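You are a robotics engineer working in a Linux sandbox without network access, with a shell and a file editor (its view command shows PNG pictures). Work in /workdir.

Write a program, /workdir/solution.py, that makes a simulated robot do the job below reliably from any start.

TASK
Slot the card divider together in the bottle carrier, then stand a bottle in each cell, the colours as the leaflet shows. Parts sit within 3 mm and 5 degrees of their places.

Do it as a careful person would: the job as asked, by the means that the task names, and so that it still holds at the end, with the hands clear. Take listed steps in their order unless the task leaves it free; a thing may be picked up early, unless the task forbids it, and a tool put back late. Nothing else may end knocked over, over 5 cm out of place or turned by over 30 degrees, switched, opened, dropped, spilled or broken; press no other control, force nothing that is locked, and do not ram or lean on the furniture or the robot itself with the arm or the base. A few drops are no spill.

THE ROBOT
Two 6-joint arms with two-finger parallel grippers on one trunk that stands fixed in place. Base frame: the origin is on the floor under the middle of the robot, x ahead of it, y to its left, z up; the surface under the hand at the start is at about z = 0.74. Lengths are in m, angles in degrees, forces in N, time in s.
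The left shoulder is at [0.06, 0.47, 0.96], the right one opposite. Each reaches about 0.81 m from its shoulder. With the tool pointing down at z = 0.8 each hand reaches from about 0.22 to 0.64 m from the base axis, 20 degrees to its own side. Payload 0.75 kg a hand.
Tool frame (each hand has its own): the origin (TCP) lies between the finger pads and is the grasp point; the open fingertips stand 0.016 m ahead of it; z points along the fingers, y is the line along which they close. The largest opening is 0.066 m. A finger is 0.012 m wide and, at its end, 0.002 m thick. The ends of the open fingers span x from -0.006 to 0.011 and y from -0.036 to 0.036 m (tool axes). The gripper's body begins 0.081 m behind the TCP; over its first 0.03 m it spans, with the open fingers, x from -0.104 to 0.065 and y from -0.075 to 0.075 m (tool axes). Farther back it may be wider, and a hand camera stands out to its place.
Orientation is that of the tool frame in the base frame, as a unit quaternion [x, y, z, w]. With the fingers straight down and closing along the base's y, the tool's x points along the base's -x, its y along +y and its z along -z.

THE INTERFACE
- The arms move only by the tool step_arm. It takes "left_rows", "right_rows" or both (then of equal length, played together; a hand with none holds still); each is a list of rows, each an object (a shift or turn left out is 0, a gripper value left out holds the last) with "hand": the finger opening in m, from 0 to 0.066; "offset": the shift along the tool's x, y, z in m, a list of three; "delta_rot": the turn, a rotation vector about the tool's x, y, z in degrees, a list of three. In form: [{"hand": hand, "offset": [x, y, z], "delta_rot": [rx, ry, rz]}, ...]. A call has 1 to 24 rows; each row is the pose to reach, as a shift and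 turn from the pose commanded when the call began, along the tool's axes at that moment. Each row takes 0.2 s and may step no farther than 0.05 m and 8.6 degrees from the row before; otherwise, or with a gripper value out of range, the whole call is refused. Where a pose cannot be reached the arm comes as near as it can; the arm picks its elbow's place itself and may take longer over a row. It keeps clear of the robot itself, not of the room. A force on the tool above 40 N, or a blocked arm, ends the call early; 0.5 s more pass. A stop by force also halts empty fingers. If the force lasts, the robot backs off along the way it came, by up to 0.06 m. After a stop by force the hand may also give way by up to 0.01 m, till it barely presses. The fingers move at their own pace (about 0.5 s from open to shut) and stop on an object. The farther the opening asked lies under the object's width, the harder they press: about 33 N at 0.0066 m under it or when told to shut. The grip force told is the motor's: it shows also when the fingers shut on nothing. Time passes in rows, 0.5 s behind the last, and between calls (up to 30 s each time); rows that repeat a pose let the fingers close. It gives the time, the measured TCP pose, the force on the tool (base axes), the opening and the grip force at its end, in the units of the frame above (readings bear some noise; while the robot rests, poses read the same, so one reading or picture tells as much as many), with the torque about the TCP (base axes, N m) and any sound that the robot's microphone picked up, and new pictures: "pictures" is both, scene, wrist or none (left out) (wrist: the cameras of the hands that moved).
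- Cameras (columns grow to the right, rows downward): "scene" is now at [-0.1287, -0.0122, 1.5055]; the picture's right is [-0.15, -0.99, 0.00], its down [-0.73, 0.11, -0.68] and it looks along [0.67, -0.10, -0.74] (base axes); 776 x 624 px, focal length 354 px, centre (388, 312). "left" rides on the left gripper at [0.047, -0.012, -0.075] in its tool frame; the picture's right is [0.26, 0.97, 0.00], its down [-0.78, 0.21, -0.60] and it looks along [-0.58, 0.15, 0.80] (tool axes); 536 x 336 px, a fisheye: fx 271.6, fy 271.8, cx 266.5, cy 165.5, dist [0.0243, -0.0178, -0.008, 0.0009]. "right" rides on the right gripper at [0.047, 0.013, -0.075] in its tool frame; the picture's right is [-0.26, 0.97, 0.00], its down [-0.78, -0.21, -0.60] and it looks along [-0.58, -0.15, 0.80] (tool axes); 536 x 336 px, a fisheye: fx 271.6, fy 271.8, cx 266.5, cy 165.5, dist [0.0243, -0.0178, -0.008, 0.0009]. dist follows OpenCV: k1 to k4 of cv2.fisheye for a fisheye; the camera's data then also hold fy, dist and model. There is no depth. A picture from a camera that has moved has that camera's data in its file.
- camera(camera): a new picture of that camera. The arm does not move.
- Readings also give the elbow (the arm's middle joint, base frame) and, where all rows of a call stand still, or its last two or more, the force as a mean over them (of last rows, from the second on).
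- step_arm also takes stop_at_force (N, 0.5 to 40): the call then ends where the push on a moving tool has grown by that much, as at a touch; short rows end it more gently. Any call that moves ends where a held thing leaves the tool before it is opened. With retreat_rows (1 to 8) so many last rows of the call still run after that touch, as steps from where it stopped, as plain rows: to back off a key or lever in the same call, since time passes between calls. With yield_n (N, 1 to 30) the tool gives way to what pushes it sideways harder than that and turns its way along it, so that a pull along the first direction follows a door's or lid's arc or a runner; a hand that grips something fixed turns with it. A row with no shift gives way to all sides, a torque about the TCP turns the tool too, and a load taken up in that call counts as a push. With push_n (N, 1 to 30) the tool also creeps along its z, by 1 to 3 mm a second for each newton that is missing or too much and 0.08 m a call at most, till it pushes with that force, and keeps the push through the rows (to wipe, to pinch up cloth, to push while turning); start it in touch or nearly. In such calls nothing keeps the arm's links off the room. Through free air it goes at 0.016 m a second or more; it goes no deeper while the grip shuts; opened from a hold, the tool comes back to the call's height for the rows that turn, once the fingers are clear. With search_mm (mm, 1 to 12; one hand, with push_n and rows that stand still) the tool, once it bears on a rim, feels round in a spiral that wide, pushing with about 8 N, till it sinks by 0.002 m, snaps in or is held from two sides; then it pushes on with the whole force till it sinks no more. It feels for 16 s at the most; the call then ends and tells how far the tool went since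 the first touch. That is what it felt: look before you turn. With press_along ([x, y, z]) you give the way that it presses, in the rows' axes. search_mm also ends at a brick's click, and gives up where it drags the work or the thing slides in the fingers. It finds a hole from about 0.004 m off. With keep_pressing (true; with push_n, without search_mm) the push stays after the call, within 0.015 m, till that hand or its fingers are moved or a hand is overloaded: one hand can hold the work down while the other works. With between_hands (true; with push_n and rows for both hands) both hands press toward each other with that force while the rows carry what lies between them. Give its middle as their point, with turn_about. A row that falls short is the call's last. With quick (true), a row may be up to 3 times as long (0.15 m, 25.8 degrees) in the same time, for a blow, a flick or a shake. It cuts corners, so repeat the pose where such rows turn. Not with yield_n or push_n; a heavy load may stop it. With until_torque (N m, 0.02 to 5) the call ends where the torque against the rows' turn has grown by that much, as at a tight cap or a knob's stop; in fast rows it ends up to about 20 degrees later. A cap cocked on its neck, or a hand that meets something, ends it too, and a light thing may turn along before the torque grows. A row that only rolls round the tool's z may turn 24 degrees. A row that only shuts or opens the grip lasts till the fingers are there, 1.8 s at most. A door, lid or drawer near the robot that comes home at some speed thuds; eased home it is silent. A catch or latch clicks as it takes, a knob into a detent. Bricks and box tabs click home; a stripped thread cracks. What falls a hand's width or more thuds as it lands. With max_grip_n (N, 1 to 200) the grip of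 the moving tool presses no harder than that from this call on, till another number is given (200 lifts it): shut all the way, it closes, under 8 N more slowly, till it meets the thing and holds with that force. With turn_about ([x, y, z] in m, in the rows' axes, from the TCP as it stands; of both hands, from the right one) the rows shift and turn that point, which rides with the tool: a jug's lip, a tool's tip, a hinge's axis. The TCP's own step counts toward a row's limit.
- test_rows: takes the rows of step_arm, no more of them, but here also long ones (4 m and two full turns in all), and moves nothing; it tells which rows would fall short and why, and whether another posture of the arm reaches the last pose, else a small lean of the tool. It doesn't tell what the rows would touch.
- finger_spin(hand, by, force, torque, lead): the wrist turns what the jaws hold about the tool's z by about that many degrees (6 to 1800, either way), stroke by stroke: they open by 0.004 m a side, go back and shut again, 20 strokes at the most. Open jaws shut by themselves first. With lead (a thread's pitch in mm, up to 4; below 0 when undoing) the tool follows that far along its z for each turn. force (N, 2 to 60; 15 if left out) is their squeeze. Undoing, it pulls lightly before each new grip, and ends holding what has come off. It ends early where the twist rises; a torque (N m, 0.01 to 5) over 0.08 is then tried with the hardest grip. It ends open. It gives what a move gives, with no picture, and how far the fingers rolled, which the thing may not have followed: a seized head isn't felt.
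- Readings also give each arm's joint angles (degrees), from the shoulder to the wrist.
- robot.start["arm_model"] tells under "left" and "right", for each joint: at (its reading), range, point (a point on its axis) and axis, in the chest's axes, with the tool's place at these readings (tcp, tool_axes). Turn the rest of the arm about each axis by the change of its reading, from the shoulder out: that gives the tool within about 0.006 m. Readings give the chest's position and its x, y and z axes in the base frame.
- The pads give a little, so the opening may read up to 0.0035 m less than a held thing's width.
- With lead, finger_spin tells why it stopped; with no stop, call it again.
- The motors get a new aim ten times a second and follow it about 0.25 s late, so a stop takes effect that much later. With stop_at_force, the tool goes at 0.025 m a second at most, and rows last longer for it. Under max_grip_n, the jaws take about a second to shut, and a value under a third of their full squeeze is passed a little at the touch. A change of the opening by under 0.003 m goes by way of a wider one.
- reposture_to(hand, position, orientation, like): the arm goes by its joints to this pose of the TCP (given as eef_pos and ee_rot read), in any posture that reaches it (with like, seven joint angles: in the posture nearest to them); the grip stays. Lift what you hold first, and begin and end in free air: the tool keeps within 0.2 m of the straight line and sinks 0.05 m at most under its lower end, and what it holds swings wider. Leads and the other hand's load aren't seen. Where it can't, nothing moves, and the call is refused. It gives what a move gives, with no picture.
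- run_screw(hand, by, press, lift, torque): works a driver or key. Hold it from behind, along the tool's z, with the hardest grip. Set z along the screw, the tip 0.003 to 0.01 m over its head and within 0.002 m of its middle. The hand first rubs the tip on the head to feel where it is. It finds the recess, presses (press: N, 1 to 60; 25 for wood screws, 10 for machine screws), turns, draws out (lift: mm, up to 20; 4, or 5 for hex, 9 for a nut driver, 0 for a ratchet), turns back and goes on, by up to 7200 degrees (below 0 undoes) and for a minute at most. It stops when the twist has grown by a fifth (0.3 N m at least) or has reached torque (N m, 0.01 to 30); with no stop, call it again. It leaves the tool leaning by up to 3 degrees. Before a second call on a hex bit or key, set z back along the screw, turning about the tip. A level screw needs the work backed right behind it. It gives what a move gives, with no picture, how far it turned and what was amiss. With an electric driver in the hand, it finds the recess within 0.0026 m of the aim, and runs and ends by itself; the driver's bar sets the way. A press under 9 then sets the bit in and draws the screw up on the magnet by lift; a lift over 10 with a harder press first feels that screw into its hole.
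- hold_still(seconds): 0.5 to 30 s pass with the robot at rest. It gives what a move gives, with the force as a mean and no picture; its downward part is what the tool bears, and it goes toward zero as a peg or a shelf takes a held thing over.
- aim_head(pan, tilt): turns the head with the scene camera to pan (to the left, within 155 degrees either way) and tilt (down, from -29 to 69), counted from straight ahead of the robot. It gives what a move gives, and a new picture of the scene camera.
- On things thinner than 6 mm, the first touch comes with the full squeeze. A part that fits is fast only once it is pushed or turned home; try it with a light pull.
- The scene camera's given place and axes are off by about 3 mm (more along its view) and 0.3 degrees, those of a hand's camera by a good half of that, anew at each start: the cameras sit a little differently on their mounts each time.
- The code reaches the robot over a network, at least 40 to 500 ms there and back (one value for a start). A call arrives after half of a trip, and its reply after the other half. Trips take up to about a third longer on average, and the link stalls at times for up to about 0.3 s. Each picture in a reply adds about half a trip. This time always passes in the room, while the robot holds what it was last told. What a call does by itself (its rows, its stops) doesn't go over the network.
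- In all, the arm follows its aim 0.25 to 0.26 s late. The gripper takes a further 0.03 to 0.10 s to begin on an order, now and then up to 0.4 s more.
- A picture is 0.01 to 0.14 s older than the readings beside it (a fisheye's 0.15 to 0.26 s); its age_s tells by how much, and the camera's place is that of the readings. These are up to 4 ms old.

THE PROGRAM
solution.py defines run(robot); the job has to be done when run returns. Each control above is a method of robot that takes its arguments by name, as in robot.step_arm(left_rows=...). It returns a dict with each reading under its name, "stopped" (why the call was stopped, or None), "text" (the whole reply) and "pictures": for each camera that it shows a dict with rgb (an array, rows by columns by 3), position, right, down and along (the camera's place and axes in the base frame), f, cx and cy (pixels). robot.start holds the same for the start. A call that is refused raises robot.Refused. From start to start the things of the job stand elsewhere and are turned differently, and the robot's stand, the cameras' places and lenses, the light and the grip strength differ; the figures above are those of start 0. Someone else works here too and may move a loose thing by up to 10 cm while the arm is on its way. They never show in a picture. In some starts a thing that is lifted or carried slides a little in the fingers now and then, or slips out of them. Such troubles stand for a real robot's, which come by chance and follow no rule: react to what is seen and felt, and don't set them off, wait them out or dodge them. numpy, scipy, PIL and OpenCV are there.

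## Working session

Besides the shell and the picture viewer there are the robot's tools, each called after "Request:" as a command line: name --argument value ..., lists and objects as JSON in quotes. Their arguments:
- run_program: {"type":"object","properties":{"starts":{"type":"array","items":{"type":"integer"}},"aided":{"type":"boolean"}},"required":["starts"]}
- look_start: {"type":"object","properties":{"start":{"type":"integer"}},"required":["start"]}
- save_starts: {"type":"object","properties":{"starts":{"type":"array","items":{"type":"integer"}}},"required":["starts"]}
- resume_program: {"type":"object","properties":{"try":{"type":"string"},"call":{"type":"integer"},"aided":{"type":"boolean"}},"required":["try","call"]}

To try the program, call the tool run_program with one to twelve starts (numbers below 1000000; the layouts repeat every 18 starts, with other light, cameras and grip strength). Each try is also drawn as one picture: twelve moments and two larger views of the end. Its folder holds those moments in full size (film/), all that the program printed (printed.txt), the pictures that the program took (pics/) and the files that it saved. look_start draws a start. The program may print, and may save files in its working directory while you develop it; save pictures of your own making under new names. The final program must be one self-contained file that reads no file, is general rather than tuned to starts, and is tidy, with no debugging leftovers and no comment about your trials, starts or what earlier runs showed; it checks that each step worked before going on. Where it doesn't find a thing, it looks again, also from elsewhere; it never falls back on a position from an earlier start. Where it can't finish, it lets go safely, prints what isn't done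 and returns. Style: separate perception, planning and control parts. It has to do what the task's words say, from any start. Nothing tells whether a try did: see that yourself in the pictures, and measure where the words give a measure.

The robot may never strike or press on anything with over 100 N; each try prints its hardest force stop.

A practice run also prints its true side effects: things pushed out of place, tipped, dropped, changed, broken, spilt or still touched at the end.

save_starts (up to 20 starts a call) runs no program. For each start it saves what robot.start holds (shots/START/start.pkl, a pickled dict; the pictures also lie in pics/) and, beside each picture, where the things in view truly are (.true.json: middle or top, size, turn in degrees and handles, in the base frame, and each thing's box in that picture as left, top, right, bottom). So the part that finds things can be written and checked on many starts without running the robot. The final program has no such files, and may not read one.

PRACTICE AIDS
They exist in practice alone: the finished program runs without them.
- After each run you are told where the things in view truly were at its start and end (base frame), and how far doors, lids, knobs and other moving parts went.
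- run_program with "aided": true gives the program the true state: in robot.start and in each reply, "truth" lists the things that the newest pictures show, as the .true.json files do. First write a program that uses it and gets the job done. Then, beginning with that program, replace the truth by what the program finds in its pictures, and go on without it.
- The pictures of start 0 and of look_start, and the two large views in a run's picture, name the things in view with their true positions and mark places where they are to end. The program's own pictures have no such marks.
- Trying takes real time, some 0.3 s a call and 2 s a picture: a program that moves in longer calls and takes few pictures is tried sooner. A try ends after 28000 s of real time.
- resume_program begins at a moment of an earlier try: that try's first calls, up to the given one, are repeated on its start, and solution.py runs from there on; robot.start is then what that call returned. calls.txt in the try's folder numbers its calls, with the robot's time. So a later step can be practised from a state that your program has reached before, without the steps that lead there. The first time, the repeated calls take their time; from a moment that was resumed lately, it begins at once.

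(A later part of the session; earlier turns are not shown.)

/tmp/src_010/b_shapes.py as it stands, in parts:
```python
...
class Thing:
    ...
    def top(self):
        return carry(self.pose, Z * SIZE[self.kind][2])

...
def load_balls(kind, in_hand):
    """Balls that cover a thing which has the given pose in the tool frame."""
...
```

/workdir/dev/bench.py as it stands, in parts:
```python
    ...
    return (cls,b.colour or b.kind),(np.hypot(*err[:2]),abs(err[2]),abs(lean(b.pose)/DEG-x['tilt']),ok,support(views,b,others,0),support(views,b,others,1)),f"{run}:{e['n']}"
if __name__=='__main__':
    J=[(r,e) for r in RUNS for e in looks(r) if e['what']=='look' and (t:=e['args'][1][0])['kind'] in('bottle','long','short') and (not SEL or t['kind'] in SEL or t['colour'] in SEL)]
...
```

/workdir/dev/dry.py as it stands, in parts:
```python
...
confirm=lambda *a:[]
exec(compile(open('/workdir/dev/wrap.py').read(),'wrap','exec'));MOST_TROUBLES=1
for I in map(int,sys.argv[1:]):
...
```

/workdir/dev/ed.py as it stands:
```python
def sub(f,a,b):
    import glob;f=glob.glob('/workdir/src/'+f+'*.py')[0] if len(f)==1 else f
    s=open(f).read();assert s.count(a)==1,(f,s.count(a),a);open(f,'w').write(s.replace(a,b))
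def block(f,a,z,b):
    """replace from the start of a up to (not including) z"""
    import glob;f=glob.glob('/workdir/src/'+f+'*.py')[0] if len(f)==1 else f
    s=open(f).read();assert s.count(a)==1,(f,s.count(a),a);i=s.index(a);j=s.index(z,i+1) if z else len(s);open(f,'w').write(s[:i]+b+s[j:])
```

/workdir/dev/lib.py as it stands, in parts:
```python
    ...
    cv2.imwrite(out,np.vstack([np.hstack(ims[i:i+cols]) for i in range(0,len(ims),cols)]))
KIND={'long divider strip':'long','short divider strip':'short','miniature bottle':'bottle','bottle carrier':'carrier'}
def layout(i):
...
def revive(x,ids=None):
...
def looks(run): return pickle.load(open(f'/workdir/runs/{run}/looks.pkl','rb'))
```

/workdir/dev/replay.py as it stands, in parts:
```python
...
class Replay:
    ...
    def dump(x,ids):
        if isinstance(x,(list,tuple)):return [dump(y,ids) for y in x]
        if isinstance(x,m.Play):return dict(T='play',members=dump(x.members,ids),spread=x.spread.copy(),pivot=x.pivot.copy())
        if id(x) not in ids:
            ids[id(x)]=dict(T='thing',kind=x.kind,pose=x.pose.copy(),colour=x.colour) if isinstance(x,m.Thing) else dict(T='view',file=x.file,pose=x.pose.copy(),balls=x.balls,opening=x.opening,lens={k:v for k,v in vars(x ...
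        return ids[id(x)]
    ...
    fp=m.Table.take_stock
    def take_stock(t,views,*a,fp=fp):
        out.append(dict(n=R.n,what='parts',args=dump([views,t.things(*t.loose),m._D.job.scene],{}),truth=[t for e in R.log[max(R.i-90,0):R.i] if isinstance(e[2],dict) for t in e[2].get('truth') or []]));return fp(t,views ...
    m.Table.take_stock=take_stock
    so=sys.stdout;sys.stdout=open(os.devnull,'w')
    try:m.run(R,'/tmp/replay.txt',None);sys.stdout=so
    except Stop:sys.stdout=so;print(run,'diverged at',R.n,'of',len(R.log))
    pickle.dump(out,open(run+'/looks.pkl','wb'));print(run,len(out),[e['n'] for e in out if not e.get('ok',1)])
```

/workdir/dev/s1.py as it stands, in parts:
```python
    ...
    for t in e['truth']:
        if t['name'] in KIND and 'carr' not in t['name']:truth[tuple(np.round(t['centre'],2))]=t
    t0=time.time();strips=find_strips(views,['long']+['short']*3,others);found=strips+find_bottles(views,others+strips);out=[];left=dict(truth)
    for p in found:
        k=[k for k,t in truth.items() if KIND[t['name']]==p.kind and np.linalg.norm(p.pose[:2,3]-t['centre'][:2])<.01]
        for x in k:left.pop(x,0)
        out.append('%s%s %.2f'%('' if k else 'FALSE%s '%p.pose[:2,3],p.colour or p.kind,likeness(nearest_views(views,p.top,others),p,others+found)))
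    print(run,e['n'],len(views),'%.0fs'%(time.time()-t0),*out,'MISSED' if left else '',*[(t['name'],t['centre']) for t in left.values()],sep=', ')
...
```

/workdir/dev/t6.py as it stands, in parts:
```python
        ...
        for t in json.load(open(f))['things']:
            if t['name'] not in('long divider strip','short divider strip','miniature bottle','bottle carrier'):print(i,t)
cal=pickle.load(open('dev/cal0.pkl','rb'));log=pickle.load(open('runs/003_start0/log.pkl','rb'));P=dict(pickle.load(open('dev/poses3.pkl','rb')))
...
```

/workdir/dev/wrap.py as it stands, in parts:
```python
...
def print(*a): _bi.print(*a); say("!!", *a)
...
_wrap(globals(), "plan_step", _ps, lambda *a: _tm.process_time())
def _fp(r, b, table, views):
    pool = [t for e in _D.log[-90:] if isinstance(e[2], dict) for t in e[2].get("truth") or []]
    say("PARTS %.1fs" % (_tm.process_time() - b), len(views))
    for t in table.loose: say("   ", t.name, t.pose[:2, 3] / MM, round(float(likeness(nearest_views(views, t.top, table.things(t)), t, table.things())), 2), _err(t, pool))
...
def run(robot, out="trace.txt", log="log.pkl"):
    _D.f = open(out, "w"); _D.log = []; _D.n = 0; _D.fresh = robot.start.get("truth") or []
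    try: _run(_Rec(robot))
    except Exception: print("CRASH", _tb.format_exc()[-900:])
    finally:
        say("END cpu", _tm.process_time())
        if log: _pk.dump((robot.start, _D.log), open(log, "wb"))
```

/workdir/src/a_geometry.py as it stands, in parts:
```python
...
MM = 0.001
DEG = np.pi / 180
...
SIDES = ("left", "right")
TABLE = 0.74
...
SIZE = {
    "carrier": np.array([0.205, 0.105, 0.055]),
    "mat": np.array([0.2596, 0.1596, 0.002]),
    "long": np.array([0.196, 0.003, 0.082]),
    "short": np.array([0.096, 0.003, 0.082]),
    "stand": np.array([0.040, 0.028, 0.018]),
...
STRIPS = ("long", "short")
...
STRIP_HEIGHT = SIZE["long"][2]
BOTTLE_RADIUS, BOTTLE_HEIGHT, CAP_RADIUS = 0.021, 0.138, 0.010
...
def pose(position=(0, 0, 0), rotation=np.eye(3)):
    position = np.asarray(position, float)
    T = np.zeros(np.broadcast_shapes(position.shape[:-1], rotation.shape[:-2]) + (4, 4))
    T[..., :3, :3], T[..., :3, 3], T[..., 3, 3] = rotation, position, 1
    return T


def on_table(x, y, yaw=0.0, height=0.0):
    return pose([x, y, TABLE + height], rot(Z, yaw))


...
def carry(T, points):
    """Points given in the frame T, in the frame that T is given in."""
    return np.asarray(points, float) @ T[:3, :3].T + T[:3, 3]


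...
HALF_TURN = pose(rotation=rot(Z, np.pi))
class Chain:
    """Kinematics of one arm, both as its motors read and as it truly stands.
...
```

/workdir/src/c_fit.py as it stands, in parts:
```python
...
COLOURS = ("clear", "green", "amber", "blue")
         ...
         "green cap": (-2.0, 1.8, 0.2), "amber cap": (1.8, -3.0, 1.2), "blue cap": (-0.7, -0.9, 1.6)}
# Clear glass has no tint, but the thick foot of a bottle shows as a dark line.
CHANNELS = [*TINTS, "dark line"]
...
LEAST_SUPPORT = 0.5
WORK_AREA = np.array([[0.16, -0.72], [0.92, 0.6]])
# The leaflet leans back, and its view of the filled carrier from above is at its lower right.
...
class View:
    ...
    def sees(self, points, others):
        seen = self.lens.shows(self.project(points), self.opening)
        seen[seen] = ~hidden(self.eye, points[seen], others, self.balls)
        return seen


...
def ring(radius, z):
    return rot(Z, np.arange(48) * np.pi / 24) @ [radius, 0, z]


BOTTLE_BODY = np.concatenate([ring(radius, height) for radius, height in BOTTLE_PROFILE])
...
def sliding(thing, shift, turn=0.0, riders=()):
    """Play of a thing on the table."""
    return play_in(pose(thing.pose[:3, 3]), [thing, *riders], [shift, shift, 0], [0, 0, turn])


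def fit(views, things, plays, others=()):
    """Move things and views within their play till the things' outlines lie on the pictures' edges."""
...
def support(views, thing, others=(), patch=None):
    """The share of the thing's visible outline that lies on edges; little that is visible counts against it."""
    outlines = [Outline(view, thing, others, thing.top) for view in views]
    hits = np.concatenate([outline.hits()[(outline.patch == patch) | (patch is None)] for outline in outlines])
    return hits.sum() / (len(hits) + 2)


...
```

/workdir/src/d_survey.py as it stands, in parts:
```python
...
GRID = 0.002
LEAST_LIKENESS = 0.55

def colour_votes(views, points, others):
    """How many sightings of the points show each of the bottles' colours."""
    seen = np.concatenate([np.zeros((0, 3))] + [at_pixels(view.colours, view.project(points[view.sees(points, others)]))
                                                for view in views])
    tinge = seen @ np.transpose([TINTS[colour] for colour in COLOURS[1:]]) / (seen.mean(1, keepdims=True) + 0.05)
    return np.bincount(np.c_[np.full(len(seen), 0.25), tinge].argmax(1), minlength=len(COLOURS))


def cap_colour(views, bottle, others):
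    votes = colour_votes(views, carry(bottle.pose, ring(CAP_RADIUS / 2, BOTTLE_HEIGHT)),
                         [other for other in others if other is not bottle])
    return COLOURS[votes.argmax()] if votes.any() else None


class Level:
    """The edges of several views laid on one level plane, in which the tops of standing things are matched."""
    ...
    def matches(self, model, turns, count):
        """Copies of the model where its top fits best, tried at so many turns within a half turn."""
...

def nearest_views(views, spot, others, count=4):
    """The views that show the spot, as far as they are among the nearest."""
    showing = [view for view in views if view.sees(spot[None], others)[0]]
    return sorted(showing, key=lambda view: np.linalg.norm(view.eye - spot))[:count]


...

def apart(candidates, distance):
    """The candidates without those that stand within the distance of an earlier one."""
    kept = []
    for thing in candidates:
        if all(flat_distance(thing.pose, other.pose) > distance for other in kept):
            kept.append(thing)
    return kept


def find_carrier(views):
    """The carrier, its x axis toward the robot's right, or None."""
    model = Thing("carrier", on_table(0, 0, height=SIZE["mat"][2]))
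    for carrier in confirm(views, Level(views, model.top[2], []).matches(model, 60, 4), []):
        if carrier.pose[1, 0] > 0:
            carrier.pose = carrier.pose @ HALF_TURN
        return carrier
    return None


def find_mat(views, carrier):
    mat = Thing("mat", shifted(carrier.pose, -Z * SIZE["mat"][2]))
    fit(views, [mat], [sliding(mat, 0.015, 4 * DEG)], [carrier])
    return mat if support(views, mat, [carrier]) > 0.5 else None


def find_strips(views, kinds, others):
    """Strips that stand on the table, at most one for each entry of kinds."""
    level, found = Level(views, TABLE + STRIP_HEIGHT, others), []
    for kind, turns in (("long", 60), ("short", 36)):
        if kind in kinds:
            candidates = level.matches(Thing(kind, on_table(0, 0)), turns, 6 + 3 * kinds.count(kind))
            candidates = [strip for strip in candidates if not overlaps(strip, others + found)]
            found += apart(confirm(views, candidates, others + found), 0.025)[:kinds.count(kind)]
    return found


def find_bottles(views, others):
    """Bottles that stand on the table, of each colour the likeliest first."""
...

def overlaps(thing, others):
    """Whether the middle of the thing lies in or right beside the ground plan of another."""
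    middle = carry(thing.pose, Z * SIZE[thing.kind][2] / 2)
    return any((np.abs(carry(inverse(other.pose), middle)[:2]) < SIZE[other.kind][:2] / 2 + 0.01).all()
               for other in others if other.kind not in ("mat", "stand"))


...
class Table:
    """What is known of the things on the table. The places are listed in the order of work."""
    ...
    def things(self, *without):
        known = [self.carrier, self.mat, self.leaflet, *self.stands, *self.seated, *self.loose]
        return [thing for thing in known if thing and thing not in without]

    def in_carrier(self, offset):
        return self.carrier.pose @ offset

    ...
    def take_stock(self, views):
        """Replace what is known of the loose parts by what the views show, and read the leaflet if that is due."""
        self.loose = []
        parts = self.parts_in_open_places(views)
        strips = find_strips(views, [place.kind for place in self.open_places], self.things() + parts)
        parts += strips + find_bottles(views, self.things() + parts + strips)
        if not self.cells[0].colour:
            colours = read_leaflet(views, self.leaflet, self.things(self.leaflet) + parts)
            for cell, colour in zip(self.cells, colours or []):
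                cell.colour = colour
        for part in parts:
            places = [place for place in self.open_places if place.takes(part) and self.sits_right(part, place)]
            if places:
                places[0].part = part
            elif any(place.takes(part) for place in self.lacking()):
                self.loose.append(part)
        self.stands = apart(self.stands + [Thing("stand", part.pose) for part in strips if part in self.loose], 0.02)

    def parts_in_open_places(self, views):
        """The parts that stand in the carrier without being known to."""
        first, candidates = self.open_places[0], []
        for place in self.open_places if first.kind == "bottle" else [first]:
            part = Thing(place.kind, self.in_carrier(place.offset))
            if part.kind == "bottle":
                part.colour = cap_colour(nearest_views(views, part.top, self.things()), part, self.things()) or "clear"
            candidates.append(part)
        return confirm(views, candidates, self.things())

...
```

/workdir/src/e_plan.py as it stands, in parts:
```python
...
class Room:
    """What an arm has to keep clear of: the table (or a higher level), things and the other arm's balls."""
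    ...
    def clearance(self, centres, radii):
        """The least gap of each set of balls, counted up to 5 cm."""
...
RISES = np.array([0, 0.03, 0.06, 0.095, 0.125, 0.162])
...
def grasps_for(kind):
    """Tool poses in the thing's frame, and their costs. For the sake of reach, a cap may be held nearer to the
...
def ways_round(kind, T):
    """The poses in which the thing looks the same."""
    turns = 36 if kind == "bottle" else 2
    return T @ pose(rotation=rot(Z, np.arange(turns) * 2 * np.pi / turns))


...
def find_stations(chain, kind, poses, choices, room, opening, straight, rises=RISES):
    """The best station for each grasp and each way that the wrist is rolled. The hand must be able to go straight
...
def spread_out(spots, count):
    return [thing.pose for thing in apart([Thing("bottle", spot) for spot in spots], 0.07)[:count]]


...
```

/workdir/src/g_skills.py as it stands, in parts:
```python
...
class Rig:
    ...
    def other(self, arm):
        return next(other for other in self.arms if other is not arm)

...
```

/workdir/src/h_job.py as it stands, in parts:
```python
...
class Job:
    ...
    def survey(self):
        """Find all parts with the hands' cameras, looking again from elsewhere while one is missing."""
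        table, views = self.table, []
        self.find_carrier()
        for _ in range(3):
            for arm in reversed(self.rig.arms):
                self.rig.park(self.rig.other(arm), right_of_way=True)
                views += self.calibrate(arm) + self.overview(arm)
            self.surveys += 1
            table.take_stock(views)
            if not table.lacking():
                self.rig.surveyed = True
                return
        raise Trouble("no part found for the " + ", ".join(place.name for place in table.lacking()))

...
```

View /workdir/dev/a.png

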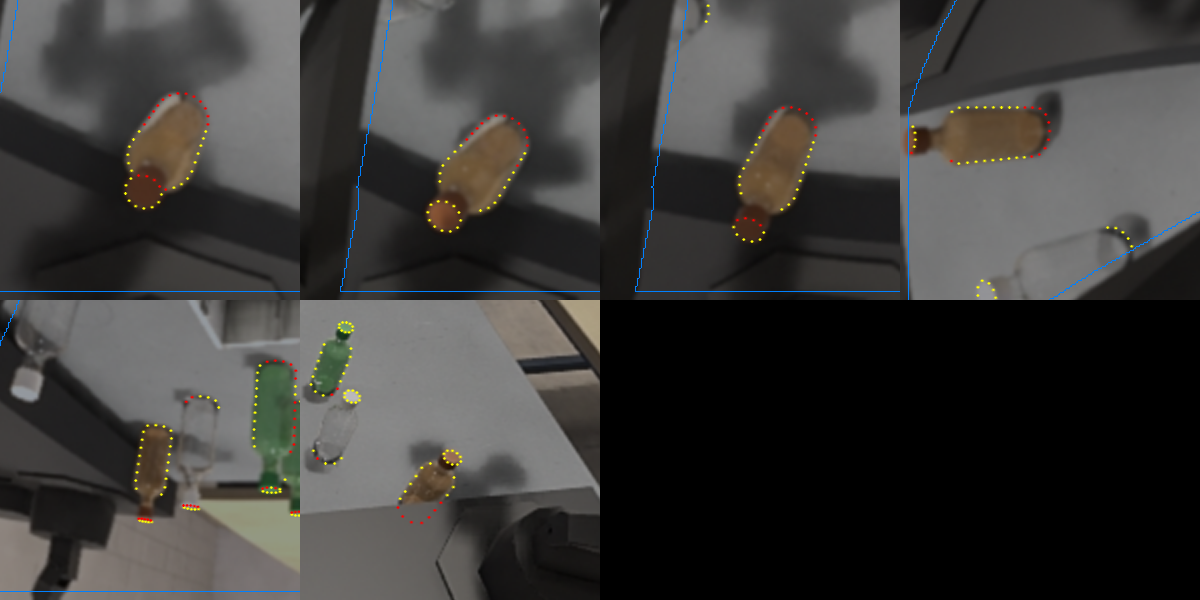

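```bash
cd /workdir/dev && export OMP_NUM_THREADS=1; N=113 V=.299,-.018,.878 python3 s1.py 010_start4 >/dev/null; cp a.png b.png; N=124 V=.695,.329,.79 python3 s1.py 010_start5 > /dev/null; python3 - <<'EOF'
from lib import *
cv2.imwrite('a.png',np.vstack([cv2.imread('b.png')[:300],cv2.imread('a.png')[:300]]))
for e in looks('010_start5'):
    if e['n'] in (89,124,127) : print(e['n'],[t for t in e['truth'] if 'long' in t['name'] or 'stand' in t['name'] and t['centre'][0]>.65][-2:])
EOF
```

```text
89 [{'name': 'long divider strip', 'centre': [0.69, 0.33, 0.781], 'size': [0.196, 0.003, 0.082], 'yaw': -90.0, 'tilt': 0, 'foot_top_z': [0.74, 0.822]}]
124 [{'name': 'long divider strip', 'centre': [0.69, 0.329, 0.781], 'size': [0.196, 0.003, 0.082], 'yaw': -90.0, 'tilt': 0, 'foot_top_z': [0.74, 0.822]}]
124 [{'name': 'long divider strip', 'centre': [0.69, 0.329, 0.781], 'size': [0.196, 0.003, 0.082], 'yaw': -90.0, 'tilt': 0, 'foot_top_z': [0.74, 0.822]}, {'name': 'long divider strip', 'centre': [0.69, 0.329, 0.781], 'size': [0.196, 0.003, 0.082], 'yaw': -90.0, 'tilt': 0, 'foot_top_z': [0.74, 0.822]}]
127 [{'name': 'long divider strip', 'centre': [0.69, 0.329, 0.781], 'size': [0.196, 0.003, 0.082], 'yaw': -90.0, 'tilt': 0, 'foot_top_z': [0.74, 0.822]}]
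```

View /workdir/dev/a.png

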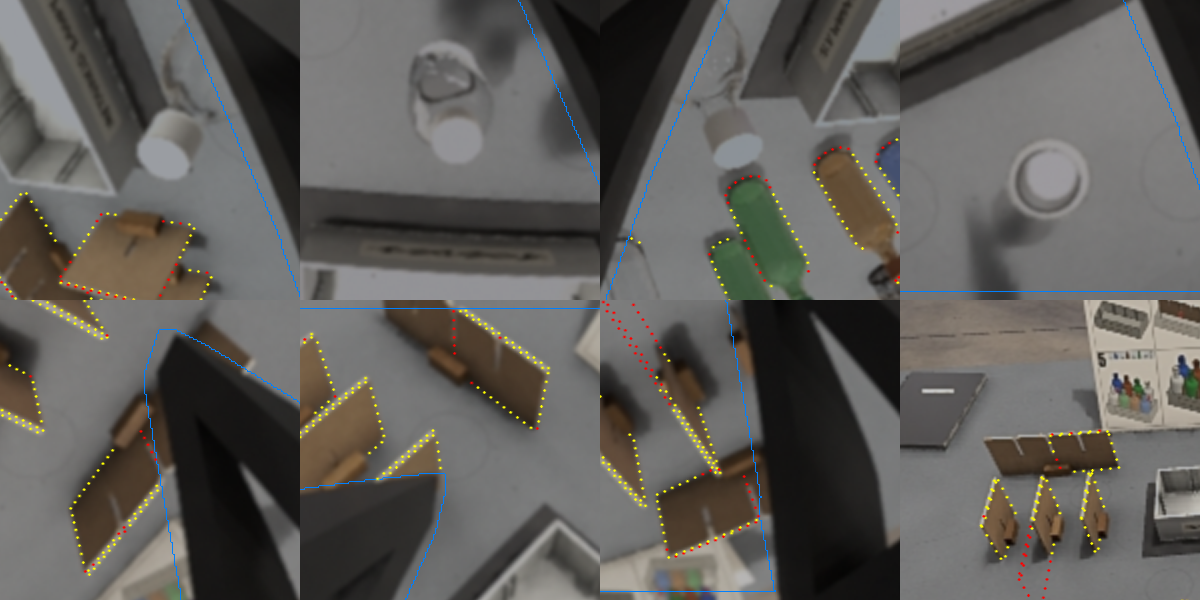

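```bash
cd /workdir/dev && export OMP_NUM_THREADS=1; cat > s4.py <<'EOF'
from lib import *
from multiprocessing import Pool
cv2.setNumThreads(1)
import __main__ as M
P0=patches
def P1(t):
    if t.kind!='bottle':return P0(t)
    cap=np.r_[ring(.01,.138),ring(.01,.122)]
    return P0(t)+[(BOTTLE_BODY,'dark line',.095),(cap,'bright',np.inf),(cap,'dark',np.inf)]
patches=P1
def one(run):
  R=[]
  for e in looks(run):
    if e['what']!='parts':continue
    views,others,scene=revive(e['args']);T=[t for t in e['truth'] if t['name']=='miniature bottle' and t['centre'][2]<.82]
    others=others+[Thing(KIND[t['name']],on_table(*t['centre'][:2],t['yaw']*DEG)) for t in {tuple(np.round(t['centre'],2)):t for t in e['truth'] if 'divider' in t['name'] and t['centre'][2]<.783}.values()]
    lv=Level(views,TABLE+BOTTLE_HEIGHT,others)
    for c in COLOURS:
        for rank,b in enumerate(lv.matches(Thing('bottle',on_table(0,0),c),1,16 if c=='clear' else 8)):
            if overlaps(b,others):continue
            near=[v for v in views if v.sees(b.top[None],others)[0]];near=sorted(near,key=lambda v:-(v.eye-b.top)[2]/np.linalg.norm(v.eye-b.top)**2)[:4]
            if not near:continue
            fit(near,[b],[sliding(b,3*MM)],others);d=min(np.linalg.norm(b.pose[:2,3]-t['centre'][:2]) for t in T)
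            s=replace(b);fit([scene],[s],[sliding(s,2*MM)],others)
            vt=colour_votes(near,carry(b.pose,ring(.005,.138)),others);vb=colour_votes(near+[scene],carry(b.pose,np.concatenate([ring(.012,z)[::4] for z in(.02,.04,.06,.08)])),others);k=COLOURS.index(c)
            R.append((c,d<.012,run[9:]+':%d'%e['n'],b.pose[:2,3],rank,len(near),np.r_[[support(near,b,others,p) for p in range(5)],[support([scene],s,others,p) for p in (0,1,2)],vt[k]/max(vt.sum(),1),vb[k]/max(vb.sum(),1)],Room(others,level=0).clearance(carry(b.pose,np.outer([.03,.08,.13],Z)),np.array([.021,.021,.01]))))
  return R
if __name__=='__main__':
    with Pool(2) as p:R=sum(p.map(one,[r.split('/')[-2] for r in glob.glob('../runs/010*/looks.pkl')],1),[])
    pickle.dump(R,open('cand.pkl','wb'))
EOF
python3 s4.py; cat > s5.py <<'EOF'
from lib import *
R=pickle.load(open('cand.pkl','rb'));print('top body/foot lines capB capD | scene top body lines | votes cap body')
for c in COLOURS:
    A=[r for r in R if r[0]==c and r[6][8]>.6 and r[6][9]>.5 and r[7]>-.005];t=[r for r in A if r[1]];f=[r for r in A if not r[1]]
    print(c,len(t),len(f),'ranks',np.bincount([r[4] for r in t]),'views',np.bincount([r[5] for r in t]));print(np.percentile([r[6] for r in t],[0,10,50],axis=0))
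    for r in sorted(f,key=lambda r:-r[6][:2].sum())[:7 if c=='clear' else 3]:print('   F',*r[2:7])
    if c=='clear':
      for r in sorted(t,key=lambda r:r[6][:2].sum())[:5]:print('   T',*r[2:7])
EOF
python3 s5.py
```

```text
top body/foot lines capB capD | scene top body lines | votes cap body
clear 43 167 ranks [23 19  0  1] views [ 0  2  5  2 34]
[[0.46 0.   0.   0.   0.   0.58 0.43 0.   0.91 0.69]
 [0.75 0.   0.   0.   0.   0.83 0.57 0.   1.   0.94]
 [0.88 0.61 0.   0.   0.   0.83 0.71 0.   1.   1.  ]]
   F 5:124 [ 0.87 -0.5 ] 8 1 [0.67 0.45 0.   0.   0.   0.35 0.6  0.   1.   1.  ]
   F 9:60 [ 0.5  -0.64] 5 2 [0.41 0.49 0.   0.   0.   0.08 0.   0.   1.   0.71]
   F 5:124 [ 0.69 -0.18] 3 1 [0.78 0.   0.   0.   0.   0.   0.   0.   1.   1.  ]
   F 6:126 [ 0.86 -0.56] 10 1 [0.58 0.18 0.   0.   0.   0.23 0.17 0.   1.   1.  ]
   F 4:65 [0.82 0.12] 5 1 [0.71 0.04 0.   0.   0.   0.   0.   0.   1.   1.  ]
   F 4:89 [0.82 0.12] 6 1 [0.71 0.04 0.   0.   0.   0.   0.   0.   1.   1.  ]
   F 6:151 [ 0.86 -0.56] 10 2 [0.61 0.14 0.   0.   0.   0.28 0.17 0.   1.   1.  ]
   T 4:65 [ 0.29 -0.02] 0 4 [0.46 0.   0.   0.   0.   0.83 0.71 0.   1.   1.  ]
   T 4:89 [ 0.29 -0.02] 0 4 [0.65 0.   0.   0.   0.   0.83 0.71 0.   1.   1.  ]
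   T 4:113 [ 0.29 -0.02] 0 4 [0.65 0.   0.   0.   0.   0.83 0.71 0.   1.   1.  ]
   T 9:60 [0.34 0.08] 1 4 [0.76 0.   0.   0.   0.   0.83 0.71 0.   1.   1.  ]
   T 6:126 [ 0.63 -0.33] 1 1 [0.88 0.   0.   0.   0.   0.83 0.57 0.   1.   0.88]
green 39 0 ranks [18 11  6  3  1] views [ 0  3  2  4 30]
[[0.65 0.49 0.   0.   0.   0.64 0.52 0.   0.65 0.78]
 [0.71 0.57 0.   0.   0.   0.75 0.57 0.   0.77 0.91]
 [0.88 0.63 0.   0.   0.   0.83 0.67 0.   1.   0.97]]
amber 39 0 ranks [19 15  2  3] views [ 0  3  3  4 29]
[[0.67 0.55 0.   0.   0.   0.5  0.5  0.   0.6  0.83]
 [0.73 0.57 0.   0.   0.   0.83 0.56 0.   0.75 0.92]
 [0.85 0.66 0.   0.   0.   0.83 0.65 0.   1.   0.97]]
blue 43 1 ranks [23 18  2] views [ 0  3  5  2 33]
[[0.62 0.49 0.   0.   0.   0.75 0.47 0.   0.6  0.85]
 [0.67 0.52 0.   0.   0.   0.83 0.52 0.   0.85 0.9 ]
 [0.81 0.63 0.   0.   0.   0.83 0.63 0.   1.   0.96]]
   F 0:62 [ 0.31 -0.28] 6 4 [0.39 0.22 0.   0.   0.   0.   0.05 0.   0.75 0.52]
```

```bash
cd /workdir/dev && python3 - <<'EOF'
from ed import *
sub('d','LEAST_LIKENESS = 0.55','LEAST_LIKENESS = {"bottle": 0.5, "long": 0.62, "short": 0.62}')
block('d','def nearest_views','def apart','''def nearest_views(views, spots, others, count=4):
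    """The views that show one of the spots, as far as they are among the nearest."""
    spots = np.atleast_2d(spots)
    showing = [view for view in views if view.sees(spots, others).any()]
    return sorted(showing, key=lambda view: np.linalg.norm(view.eye - spots.mean(0)))[:count]


def likeness(views, thing, others):
    """How well the views agree that the thing is where its pose says, from 0 to 1."""
    if thing.kind == "bottle" and cap_colour(views, thing, others) != thing.colour:
        return 0.0
    if thing.colour == "clear":
        return support(views, thing, others)
    return (support(views, thing, others, 0) + support(views, thing, others, 1)) / 2


def refined(views, thing, others):
    """A copy of the thing, fitted to the views where it stands."""
    twin = replace(thing)
    fit(views, [twin], [sliding(twin, 3 * MM, 2 * DEG * (twin.kind != "bottle"))], others)
    return twin


def confirm(views, scene, candidates, others):
    """The candidates that both the hands' views and the scene view bear out, fitted, the best founded first."""
    rated = []
    for thing in candidates:
        ridge = thing.top + np.outer([-0.4, 0, 0.4], thing.pose[:3, 0]) * SIZE[thing.kind][0] * (thing.kind in STRIPS)
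        near = nearest_views(views, ridge, others)
        if not near:
            continue
        thing = refined(near, thing, others)
        rating = likeness(near, thing, others)
        if scene.sees(ridge, others).any():
            rating = (rating + likeness([scene], refined([scene], thing, others), others)) / 2
        else:
            rating *= 0.8 * (len(near) > 1)
        rated.append(((rating - LEAST_LIKENESS[thing.kind]) * SIZE[thing.kind][0], thing))
    return [thing for merit, thing in sorted(rated, key=lambda pair: -pair[0]) if merit > 0]


''')
block('d','def find_carrier','def find_mat','''def find_carrier(views):
    """The carrier, its x axis toward the robot's right, or None."""
    model = Thing("carrier", on_table(0, 0, height=SIZE["mat"][2]))
    carrier = max((refined(views, guess, []) for guess in Level(views, model.top[2], []).matches(model, 60, 4)),
                  key=lambda guess: likeness(views, guess, []))
    if carrier.pose[1, 0] > 0:
        carrier.pose = carrier.pose @ HALF_TURN
    return carrier if likeness(views, carrier, []) > LEAST_SUPPORT else None


''')
block('d','def find_strips','def overlaps','''def has_room(thing, others):
    """Whether the thing could be where its pose says without reaching into one of the others."""
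    balls = load_balls(thing.kind, thing.pose)
    solid = [other for other in others if other.kind not in ("mat", "stand")]
    return Room(solid, level=0).clearance(np.r_[balls[:, :3], [thing.top]], np.r_[balls[:, 3], 0.01] - 8 * MM) > 0


def find_standing(views, scene, wanted, others):
    """The parts that stand on the table; of strips no more than `wanted` counts of each kind."""
    level = Level(views, TABLE + STRIP_HEIGHT, others)
    strips = [strip for kind, turns in (("long", 60), ("short", 36)) if wanted[kind]
              for strip in level.matches(Thing(kind, on_table(0, 0)), turns, 7 + 3 * wanted[kind])]
    found = []
    for strip in confirm(views, scene, [strip for strip in strips if has_room(strip, others)], others):
        if has_room(strip, found) and [other.kind for other in found].count(strip.kind) < wanted[strip.kind]:
            found.append(strip)
    level = Level(views, TABLE + BOTTLE_HEIGHT, others + found)
    for colour in reversed(COLOURS):
        bottles = level.matches(Thing("bottle", on_table(0, 0), colour), 1, 10)
        bottles = [bottle for bottle in bottles if has_room(bottle, others + found) and not overlaps(bottle, others)]
        found += apart(confirm(views, scene, bottles, others + found), 0.04)
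    return found


''')
block('d','    def take_stock','        if not self.cells[0]','''    def take_stock(self, views, scene):
        """Replace what is known of the loose parts by what the views show, and read the leaflet if that is due."""
        self.loose = []
        parts = self.parts_in_open_places(views, scene)
        wanted = Counter(place.kind for place in self.open_places) - Counter(part.kind for part in parts)
        parts += find_standing(views, scene, wanted, self.things() + parts)
''')
sub('d','''        self.stands = apart(self.stands + [Thing("stand", part.pose) for part in strips if part in self.loose], 0.02)
''','''        self.stands = apart(self.stands + [Thing("stand", part.pose) for part in self.loose
                                           if part.kind in STRIPS and not overlaps(part, [self.carrier])], 0.02)
''')
sub('d','def parts_in_open_places(self, views):','def parts_in_open_places(self, views, scene):')
sub('d','return confirm(views, candidates, self.things())','return confirm(views, scene, candidates, self.things())')
sub('c','[0.92, 0.6]','[0.84, 0.6]')
sub('h','table.take_stock(views)','table.take_stock(views, self.scene)')
sub('/workdir/dev/wrap.py','def _fp(r, b, table, views):','def _fp(r, b, table, views, scene):')
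sub('/workdir/dev/s1.py',"strips=find_strips(views,['long']+['short']*3,others);found=strips+find_bottles(views,others+strips)","found=find_standing(views,scene,Counter(long=1,short=3),others)")
sub('/workdir/dev/s1.py',"likeness(nearest_views(views,p.top,others),p,others+found)))","likeness([scene],refined([scene],p,others),others)))")
sub('/workdir/dev/s1.py',"and 'carr' not in t['name']:","and 'carr' not in t['name'] and t['foot_top_z'][0]<.742:")
sub('/workdir/dev/replay.py',"    m.Table.take_stock=take_stock\n","""    m.Table.take_stock=take_stock
    def plan_step(chains,t,*a,ps=m.plan_step):
        out.append(dict(n=R.n,what='plan',errors=[c.errors.copy() for c in chains],spots=a[0],table=dump([[t.carrier,t.mat or t.carrier,t.leaflet],t.stands,t.loose,[[p.part] if p.part else [] for p in t.places]],{}),colours=[p.colour for p in t.places]));return ps(chains,t,*a)
    m.plan_step=plan_step
""")
EOF
export OMP_NUM_THREADS=1; (cd ..; python3 dev/replay.py runs/010_start6) & python3 s1.py 010_start{0,4,5,6,7,8,9,10,11,12} | sed "s/'miniature bottle', //g" | cut -c1-260; wait
```

```text
runs/010_start6 161 []
010_start0, 62, 17, 10s, long 0.88, short 0.79, short 0.79, short 0.80, blue 0.67, blue 0.70, amber 0.79, amber 0.73, green 0.74, green 0.79, clear 0.89, clear 0.88, 
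010_start4, 65, 18, 10s, long 0.86, short 0.74, short 0.77, short 0.73, blue 0.74, blue 0.74, amber 0.75, amber 0.64, green 0.77, green 0.71, FALSE[ 0.31 -0.32] clear 0.83, clear 0.88, MISSED, ([0.313, -0.328, 0.809])
010_start4, 89, 25, 13s, long 0.85, short 0.85, short 0.80, short 0.80, blue 0.74, blue 0.74, amber 0.75, amber 0.64, green 0.80, green 0.71, clear 0.88, clear 0.82, 
010_start4, 113, 32, 10s, long 0.85, short 0.85, short 0.80, short 0.80, blue 0.74, blue 0.74, amber 0.75, amber 0.64, green 0.80, green 0.71, clear 0.82, clear 0.88, 
010_start4, 143, 7, 7s, long 0.87, short 0.85, short 0.78, short 0.81, blue 0.77, blue 0.68, amber 0.75, amber 0.67, green 0.77, green 0.71, clear 0.88, clear 0.82, 
010_start5, 61, 17, 11s, long 0.83, short 0.79, short 0.80, short 0.76, blue 0.74, blue 0.74, amber 0.83, amber 0.68, green 0.70, green 0.74, clear 0.88, clear 0.89, 
010_start5, 124, 7, 9s, long 0.87, short 0.83, short 0.83, short 0.85, blue 0.77, blue 0.76, amber 0.73, amber 0.72, green 0.66, green 0.77, clear 0.89, clear 0.88, MISSED, ([0.527, -0.149, 0.809])
010_start5, 155, 7, 8s, long 0.85, short 0.85, short 0.84, short 0.80, blue 0.77, blue 0.76, amber 0.72, amber 0.73, green 0.80, green 0.70, clear 0.89, clear 0.88, MISSED, ([0.527, -0.149, 0.809])
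010_start6, 60, 17, 8s, long 0.83, short 0.79, short 0.78, short 0.77, blue 0.75, blue 0.73, amber 0.75, amber 0.73, green 0.74, green 0.75, clear 0.82, clear 0.88, 
010_start6, 126, 7, 7s, long 0.81, short 0.81, short 0.86, short 0.81, blue 0.75, blue 0.73, amber 0.73, amber 0.75, green 0.75, green 0.77, clear 0.89, clear 0.82, MISSED, ([0.556, -0.206, 0.809])
010_start6, 151, 14, 9s, long 0.81, short 0.81, short 0.86, short 0.81, blue 0.75, blue 0.73, amber 0.75, amber 0.73, green 0.77, green 0.75, clear 0.89, clear 0.82, MISSED, ([0.556, -0.206, 0.809])
010_start6, 585, 7, 6s, blue 0.69, clear 0.88, MISSED, ([0.436, -0.442, 0.809]), ([0.511, -0.284, 0.809]), ([0.353, -0.09, 0.809])
010_start6, 611, 14, 8s, blue 0.69, green 0.75, clear 0.88, MISSED, ([0.353, -0.09, 0.809])
010_start6, 639, 7, 6s, blue 0.69, green 0.75, clear 0.88, 
010_start7, 60, 17, 8s, long 0.83, short 0.74, short 0.78, short 0.77, blue 0.74, blue 0.68, amber 0.76, amber 0.71, green 0.75, green 0.73, clear 0.89, clear 0.88, 
010_start8, 62, 17, 9s, long 0.85, short 0.77, short 0.78, short 0.67, blue 0.77, blue 0.68, amber 0.70, amber 0.61, green 0.68, green 0.75, clear 0.89, clear 0.87, 
010_start9, 60, 17, 12s, long 0.83, short 0.78, short 0.77, short 0.79, blue 0.71, blue 0.68, amber 0.74, amber 0.80, green 0.74, green 0.79, clear 0.83, clear 0.88, 
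010_start10, 60, 17, 12s, FALSE[0.65 0.24] long 0.87, short 0.74, short 0.75, short 0.77, blue 0.72, blue 0.73, amber 0.77, amber 0.83, FALSE[ 0.41 -0.51] green 0.75, green 0.75, FALSE[ 0.56 -0.34] clear 0.88, clear 0.87, MISSED, ('long divider strip', [0.64, 
010_start10, 84, 24, 13s, FALSE[0.65 0.24] long 0.88, short 0.84, short 0.82, short 0.81, blue 0.69, blue 0.73, amber 0.77, amber 0.83, FALSE[ 0.41 -0.51] green 0.75, green 0.78, clear 0.88, clear 0.87, MISSED, ('long divider strip', [0.64, 0.23, 0.781]), ([0.
010_start10, 108, 31, 11s, FALSE[0.65 0.24] long 0.88, short 0.84, short 0.81, short 0.82, blue 0.69, blue 0.73, amber 0.83, amber 0.77, green 0.75, green 0.78, clear 0.87, FALSE[ 0.56 -0.34] clear 0.88, MISSED, ('long divider strip', [0.64, 0.23, 0.781]), ([0
010_start11, 60, 17, 9s, FALSE[0.6  0.23] long 0.89, FALSE[0.46 0.22] short 0.79, FALSE[0.46 0.15] short 0.77, FALSE[0.46 0.29] short 0.79, FALSE[ 0.29 -0.02] blue 0.71, FALSE[ 0.3  -0.13] blue 0.65, FALSE[ 0.64 -0.33] amber 0.76, FALSE[ 0.41 -0.29] green 0.70
010_start11, 84, 24, 11s, FALSE[0.6  0.23] long 0.90, FALSE[0.46 0.29] short 0.85, FALSE[0.46 0.22] short 0.85, FALSE[0.46 0.15] short 0.83, FALSE[ 0.29 -0.02] blue 0.71, FALSE[ 0.3  -0.13] blue 0.65, FALSE[ 0.64 -0.33] amber 0.76, FALSE[ 0.49 -0.51] amber 0.7
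010_start12, 62, 17, 6s, long 0.88, short 0.76, short 0.78, short 0.78, blue 0.82, blue 0.75, amber 0.73, amber 0.74, green 0.74, green 0.61, clear 0.89, clear 0.84, 
```

```bash
cd /workdir/dev && sed -i "s/t\['centre'\]\[:2\])<.01\]/t['centre'][:2])<.018]/" s1.py && cat >> lib.py <<'EOF'
def plan_state(run,e):
    st=pickle.load(open(f'/workdir/runs/{run}/log.pkl','rb'))[0];ch=[Chain(s,st) for s in SIDES];t=Table()
    for c,x in zip(ch,e['errors']):c.errors=x.copy()
    (t.carrier,t.mat,t.leaflet),t.stands,t.loose,parts=revive(e['table'],{})
    for p,a,c in zip(t.places,parts,e['colours']):p.colour=c;p.part=a[0] if a else None
    return ch,t
EOF
cat > p5.py <<'EOF'
from lib import *
run=sys.argv[1];e=[e for e in looks(run) if e['what']=='plan'][-1];ch,t=plan_state(run,e)
print(t.carrier.pose[:3,3],[(b.name,b.pose[:2,3]) for b in t.loose])
for c in ch:print(c.errors[:12]/DEG,c.errors[12:15]/MM)
room=Room(t.things());G=grasps_for('bottle')
for p in t.open_places:
    for c in ch:
        S=find_stations(c,'bottle',ways_round('bottle',t.in_carrier(p.offset)),G,room,.029,RISES[3]);print(p.name,c.side,{(int(k[0]),int(k[1])):round(float(s.cost),1) for k,s in S.items()})
        S=find_stations(c,'bottle',ways_round('bottle',t.in_carrier(p.offset)),G,Room([]),.029,RISES[3]);print('   free',{(int(k[0]),int(k[1])):round(float(s.cost),1) for k,s in S.items()})
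for b in t.loose:
    for c in ch:
        S=find_stations(c,'bottle',ways_round('bottle',b.pose),G,Room(t.things(b)),.036,RISES[1]);print(b.name,c.side,{(int(k[0]),int(k[1])):round(float(s.cost),1) for k,s in sorted(S.items())})
print(len(e['spots']),[s[:2,3] for s in spread_out(e['spots'],6)]);print(plan_step(ch,t,e['spots']))
EOF
python3 p5.py 010_start6; grep PLAN ../runs/010_start6/trace.txt | tail -9
```

```text
[0.58 0.   0.74] [('blue bottle', array([ 0.27, -0.09])), ('green bottle', array([ 0.45, -0.44])), ('clear bottle', array([ 0.63, -0.33]))]
[ 0.93  0.07  0.21 -2.08 -0.22 -4.07  0.   -0.01  0.05  0.06  0.04 -0.  ] [7.76 0.09 3.6 ]
[ 0.37 -0.01  0.   -0.7  -0.6   0.17 -0.    0.01  0.01  0.   -0.05  0.02] [7.87 0.31 0.58]
back cell 3 left {}
   free {(18, 0): 5.6, (10, 0): 4.2, (18, 1): 5.7, (16, 0): 4.2, (9, 0): 3.4, (15, 0): 3.9, (17, 1): 4.9, (17, 0): 4.8, (7, 1): 2.4, (16, 1): 4.3, (10, 1): 4.2, (15, 1): 3.8, (13, 0): 4.0, (6, 0): 2.2, (9, 1): 3.4, (14, 0): 3.4, (7, 0): 2.6, (13, 1): 4.4, (5, 1): 4.2, (8, 1): 2.9, (14, 1): 3.7, (8, 0): 2.9, (5, 0): 3.2, (6, 1): 2.4}
back cell 3 right {}
   free {(9, 1): 3.1, (10, 0): 4.0, (18, 1): 5.4, (9, 0): 3.1, (17, 1): 4.6, (18, 0): 5.4, (17, 0): 4.6, (16, 0): 4.0, (16, 1): 4.0, (10, 1): 4.0, (15, 0): 3.5, (15, 1): 3.5, (8, 0): 2.5, (8, 1): 2.5, (7, 0): 2.0, (14, 0): 2.9, (14, 1): 2.9, (7, 1): 2.0, (12, 0): 2.8, (13, 0): 2.5, (13, 1): 2.5, (12, 1): 2.8, (6, 0): 1.5, (6, 1): 1.5, (4, 0): 1.6, (4, 1): 1.6, (5, 0): 1.1, (5, 1): 1.1}
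back cell 1 left {(12, 1): 3.3, (18, 0): 5.7, (10, 0): 4.5, (17, 0): 4.8, (9, 0): 3.6, (16, 0): 4.2, (15, 0): 3.7, (13, 1): 4.7, (8, 0): 3.1, (11, 1): 3.0, (11, 0): 4.4, (3, 0): 4.2, (14, 0): 3.2, (7, 0): 2.5, (13, 0): 2.8, (3, 1): 2.1, (12, 0): 3.4, (6, 0): 2.0, (4, 1): 2.9, (5, 0): 1.7, (4, 0): 2.4}
   free {(18, 1): 5.4, (10, 1): 3.9, (18, 0): 5.4, (14, 1): 2.8, (17, 0): 4.5, (16, 0): 3.9, (17, 1): 4.5, (13, 1): 2.3, (10, 0): 3.9, (13, 0): 2.3, (15, 0): 3.4, (15, 1): 3.4, (16, 1): 3.9, (9, 0): 3.0, (14, 0): 2.9, (12, 1): 2.0, (11, 1): 2.3, (8, 0): 2.4, (9, 1): 3.0, (12, 0): 2.0, (5, 1): 0.9, (7, 1): 1.9, (2, 0): 3.7, (8, 1): 2.4, (7, 0): 1.9, (5, 0): 0.9, (4, 1): 0.5, (11, 0): 2.1, (3, 1): 0.9, (6, 0): 1.4, (4, 0): 0.5, (6, 1): 1.3, (3, 0): 0.6}
back cell 1 right {}
   free {(18, 0): 6.8, (18, 1): 6.9, (16, 1): 6.2, (16, 0): 6.4, (15, 0): 7.7, (8, 1): 7.4, (8, 0): 6.8, (17, 1): 6.2, (17, 0): 6.2, (10, 0): 6.1, (10, 1): 6.1, (9, 0): 6.0, (9, 1): 5.8}
back cell 4 left {}
   free {(18, 1): 6.8, (17, 0): 6.2, (18, 0): 6.9, (16, 0): 5.9, (7, 0): 7.7, (8, 1): 7.3, (15, 0): 6.9, (8, 0): 6.4, (17, 1): 6.1, (16, 1): 6.1, (10, 0): 6.0, (10, 1): 6.0, (9, 1): 5.7, (9, 0): 5.6}
back cell 4 right {(12, 0): 3.3, (18, 1): 5.7, (10, 1): 4.5, (11, 0): 3.5, (17, 1): 4.9, (9, 1): 3.7, (16, 1): 4.3, (11, 1): 4.8, (3, 1): 4.8, (13, 0): 4.6, (14, 1): 3.2, (8, 1): 3.1, (15, 1): 3.7, (7, 1): 2.6, (12, 1): 3.4, (13, 1): 2.9, (6, 1): 2.0, (4, 0): 3.4, (5, 1): 1.8, (3, 0): 2.9, (4, 1): 2.9}
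   free {(18, 1): 5.4, (18, 0): 5.4, (17, 1): 4.5, (17, 0): 4.5, (16, 1): 3.9, (15, 0): 3.4, (12, 0): 2.0, (10, 1): 3.9, (6, 0): 1.3, (11, 0): 2.2, (16, 0): 3.9, (10, 0): 3.9, (15, 1): 3.4, (9, 1): 3.0, (14, 1): 2.8, (7, 0): 1.9, (13, 0): 2.4, (9, 0): 3.0, (8, 0): 2.4, (8, 1): 2.4, (14, 0): 2.8, (11, 1): 2.3, (7, 1): 1.9, (12, 1): 2.0, (6, 1): 1.3, (13, 1): 2.3, (5, 0): 0.9, (3, 1): 0.9, (4, 1): 0.5, (4, 0): 0.6, (5, 1): 0.9, (3, 0): 0.8}
blue bottle left {(0, 0): 1.8, (0, 1): 1.8, (1, 0): 0.8, (1, 1): 0.8, (2, 0): 0.4, (2, 1): 0.3, (3, 0): 0.3, (3, 1): 0.3, (4, 0): 0.5, (4, 1): 0.4, (5, 0): 0.8, (5, 1): 0.8, (6, 0): 1.3, (6, 1): 3.1, (7, 0): 1.9, (7, 1): 5.5, (8, 0): 2.4, (8, 1): 7.8, (9, 0): 3.0, (10, 0): 3.9, (10, 1): 8.4, (11, 0): 1.8, (11, 1): 1.8, (12, 0): 2.0, (12, 1): 1.9, (13, 0): 2.3, (13, 1): 2.3, (14, 0): 2.8, (14, 1): 3.3, (15, 0): 3.4, (15, 1): 6.9, (16, 0): 3.9, (17, 0): 4.5, (18, 0): 5.4}
blue bottle right {(0, 0): 1.5, (0, 1): 1.5, (1, 0): 0.8, (1, 1): 0.8, (2, 0): 0.5, (2, 1): 0.5, (3, 0): 0.4, (3, 1): 0.4, (4, 0): 0.5, (4, 1): 0.5, (5, 0): 0.9, (5, 1): 0.9, (6, 0): 2.7, (6, 1): 1.4, (7, 1): 1.9, (8, 1): 2.4, (9, 1): 3.0, (10, 1): 3.9, (11, 0): 1.9, (11, 1): 1.9, (12, 0): 2.0, (12, 1): 2.0, (13, 0): 2.4, (13, 1): 2.4, (14, 0): 3.4, (14, 1): 2.9, (15, 1): 3.4, (16, 1): 3.9, (17, 1): 4.5, (18, 1): 5.4}
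green bottle left {}
green bottle right {(0, 0): 1.5, (0, 1): 1.5, (1, 0): 0.9, (1, 1): 0.9, (2, 0): 0.5, (2, 1): 0.5, (3, 0): 0.4, (3, 1): 0.4, (4, 0): 0.6, (4, 1): 0.6, (5, 0): 0.9, (5, 1): 0.9, (6, 0): 1.4, (6, 1): 1.4, (7, 0): 1.9, (7, 1): 1.9, (8, 0): 2.5, (8, 1): 2.5, (9, 0): 3.1, (9, 1): 3.1, (10, 0): 3.9, (10, 1): 3.9, (11, 0): 1.9, (11, 1): 1.9, (12, 0): 2.1, (12, 1): 2.1, (13, 0): 2.4, (13, 1): 2.4, (14, 0): 2.9, (14, 1): 2.9, (15, 0): 3.4, (15, 1): 3.4, (16, 0): 4.0, (16, 1): 4.0, (17, 0): 4.6, (17, 1): 4.6, (18, 0): 5.4, (18, 1): 5.4}
clear bottle left {}
clear bottle right {(0, 0): 1.6, (0, 1): 1.5, (1, 0): 0.8, (1, 1): 0.7, (2, 0): 0.4, (2, 1): 0.4, (3, 0): 0.3, (3, 1): 0.3, (4, 0): 0.5, (4, 1): 0.5, (5, 0): 0.8, (5, 1): 0.8, (6, 0): 1.3, (6, 1): 1.3, (7, 0): 1.8, (7, 1): 1.8, (8, 0): 2.4, (8, 1): 2.4, (9, 0): 3.0, (9, 1): 3.0, (10, 0): 3.9, (10, 1): 3.9, (11, 0): 1.8, (11, 1): 1.8, (12, 0): 2.0, (12, 1): 2.0, (13, 0): 2.3, (13, 1): 2.3, (14, 0): 2.8, (14, 1): 2.8, (15, 0): 3.3, (15, 1): 3.3, (16, 0): 3.9, (16, 1): 3.9, (17, 0): 4.5, (17, 1): 4.5, (18, 0): 5.4, (18, 1): 5.4}
231 [array([0.27, 0.  ]), array([0.36, 0.  ]), array([0.3 , 0.09]), array([ 0.36, -0.09]), array([0.42, 0.06]), array([ 0.27, -0.18])]
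None
[466 881s] PLAN 0.4s ('blue bottle', array([ 409.2, -187.6,  740. ]), 'front cell 4', [('right', 35, 0.9)])
[475 899s] PLAN 0.2s ('blue bottle', array([ 408.6, -189.6,  899.1]), 'front cell 4', [('right', 35, 0.5)])
[502 935s] PLAN 5.1s ('amber bottle', array([ 520. , -283.4,  740. ]), 'back cell 2', [('right', 35, 0.8), ('left', 42, 8.4)])
[511 956s] PLAN 1.9s ('amber bottle', array([ 518. , -284.8,  898.7]), 'back cell 2', [('right', 35, 0.5), ('left', 42, 8.4)])
[521 974s] PLAN 5.4s ('amber bottle', array([360.9, -90.2, 740. ]), 'back cell 2', [('left', 42, 8.4)])
[531 1002s] PLAN 2.8s ('amber bottle', array([361.7, -88.5, 897.1]), 'back cell 2', [('left', 42, 4.5)])
[555 1040s] PLAN 1.1s None
[611 1165s] PLAN 1.0s None
[639 1226s] PLAN 0.9s None
```

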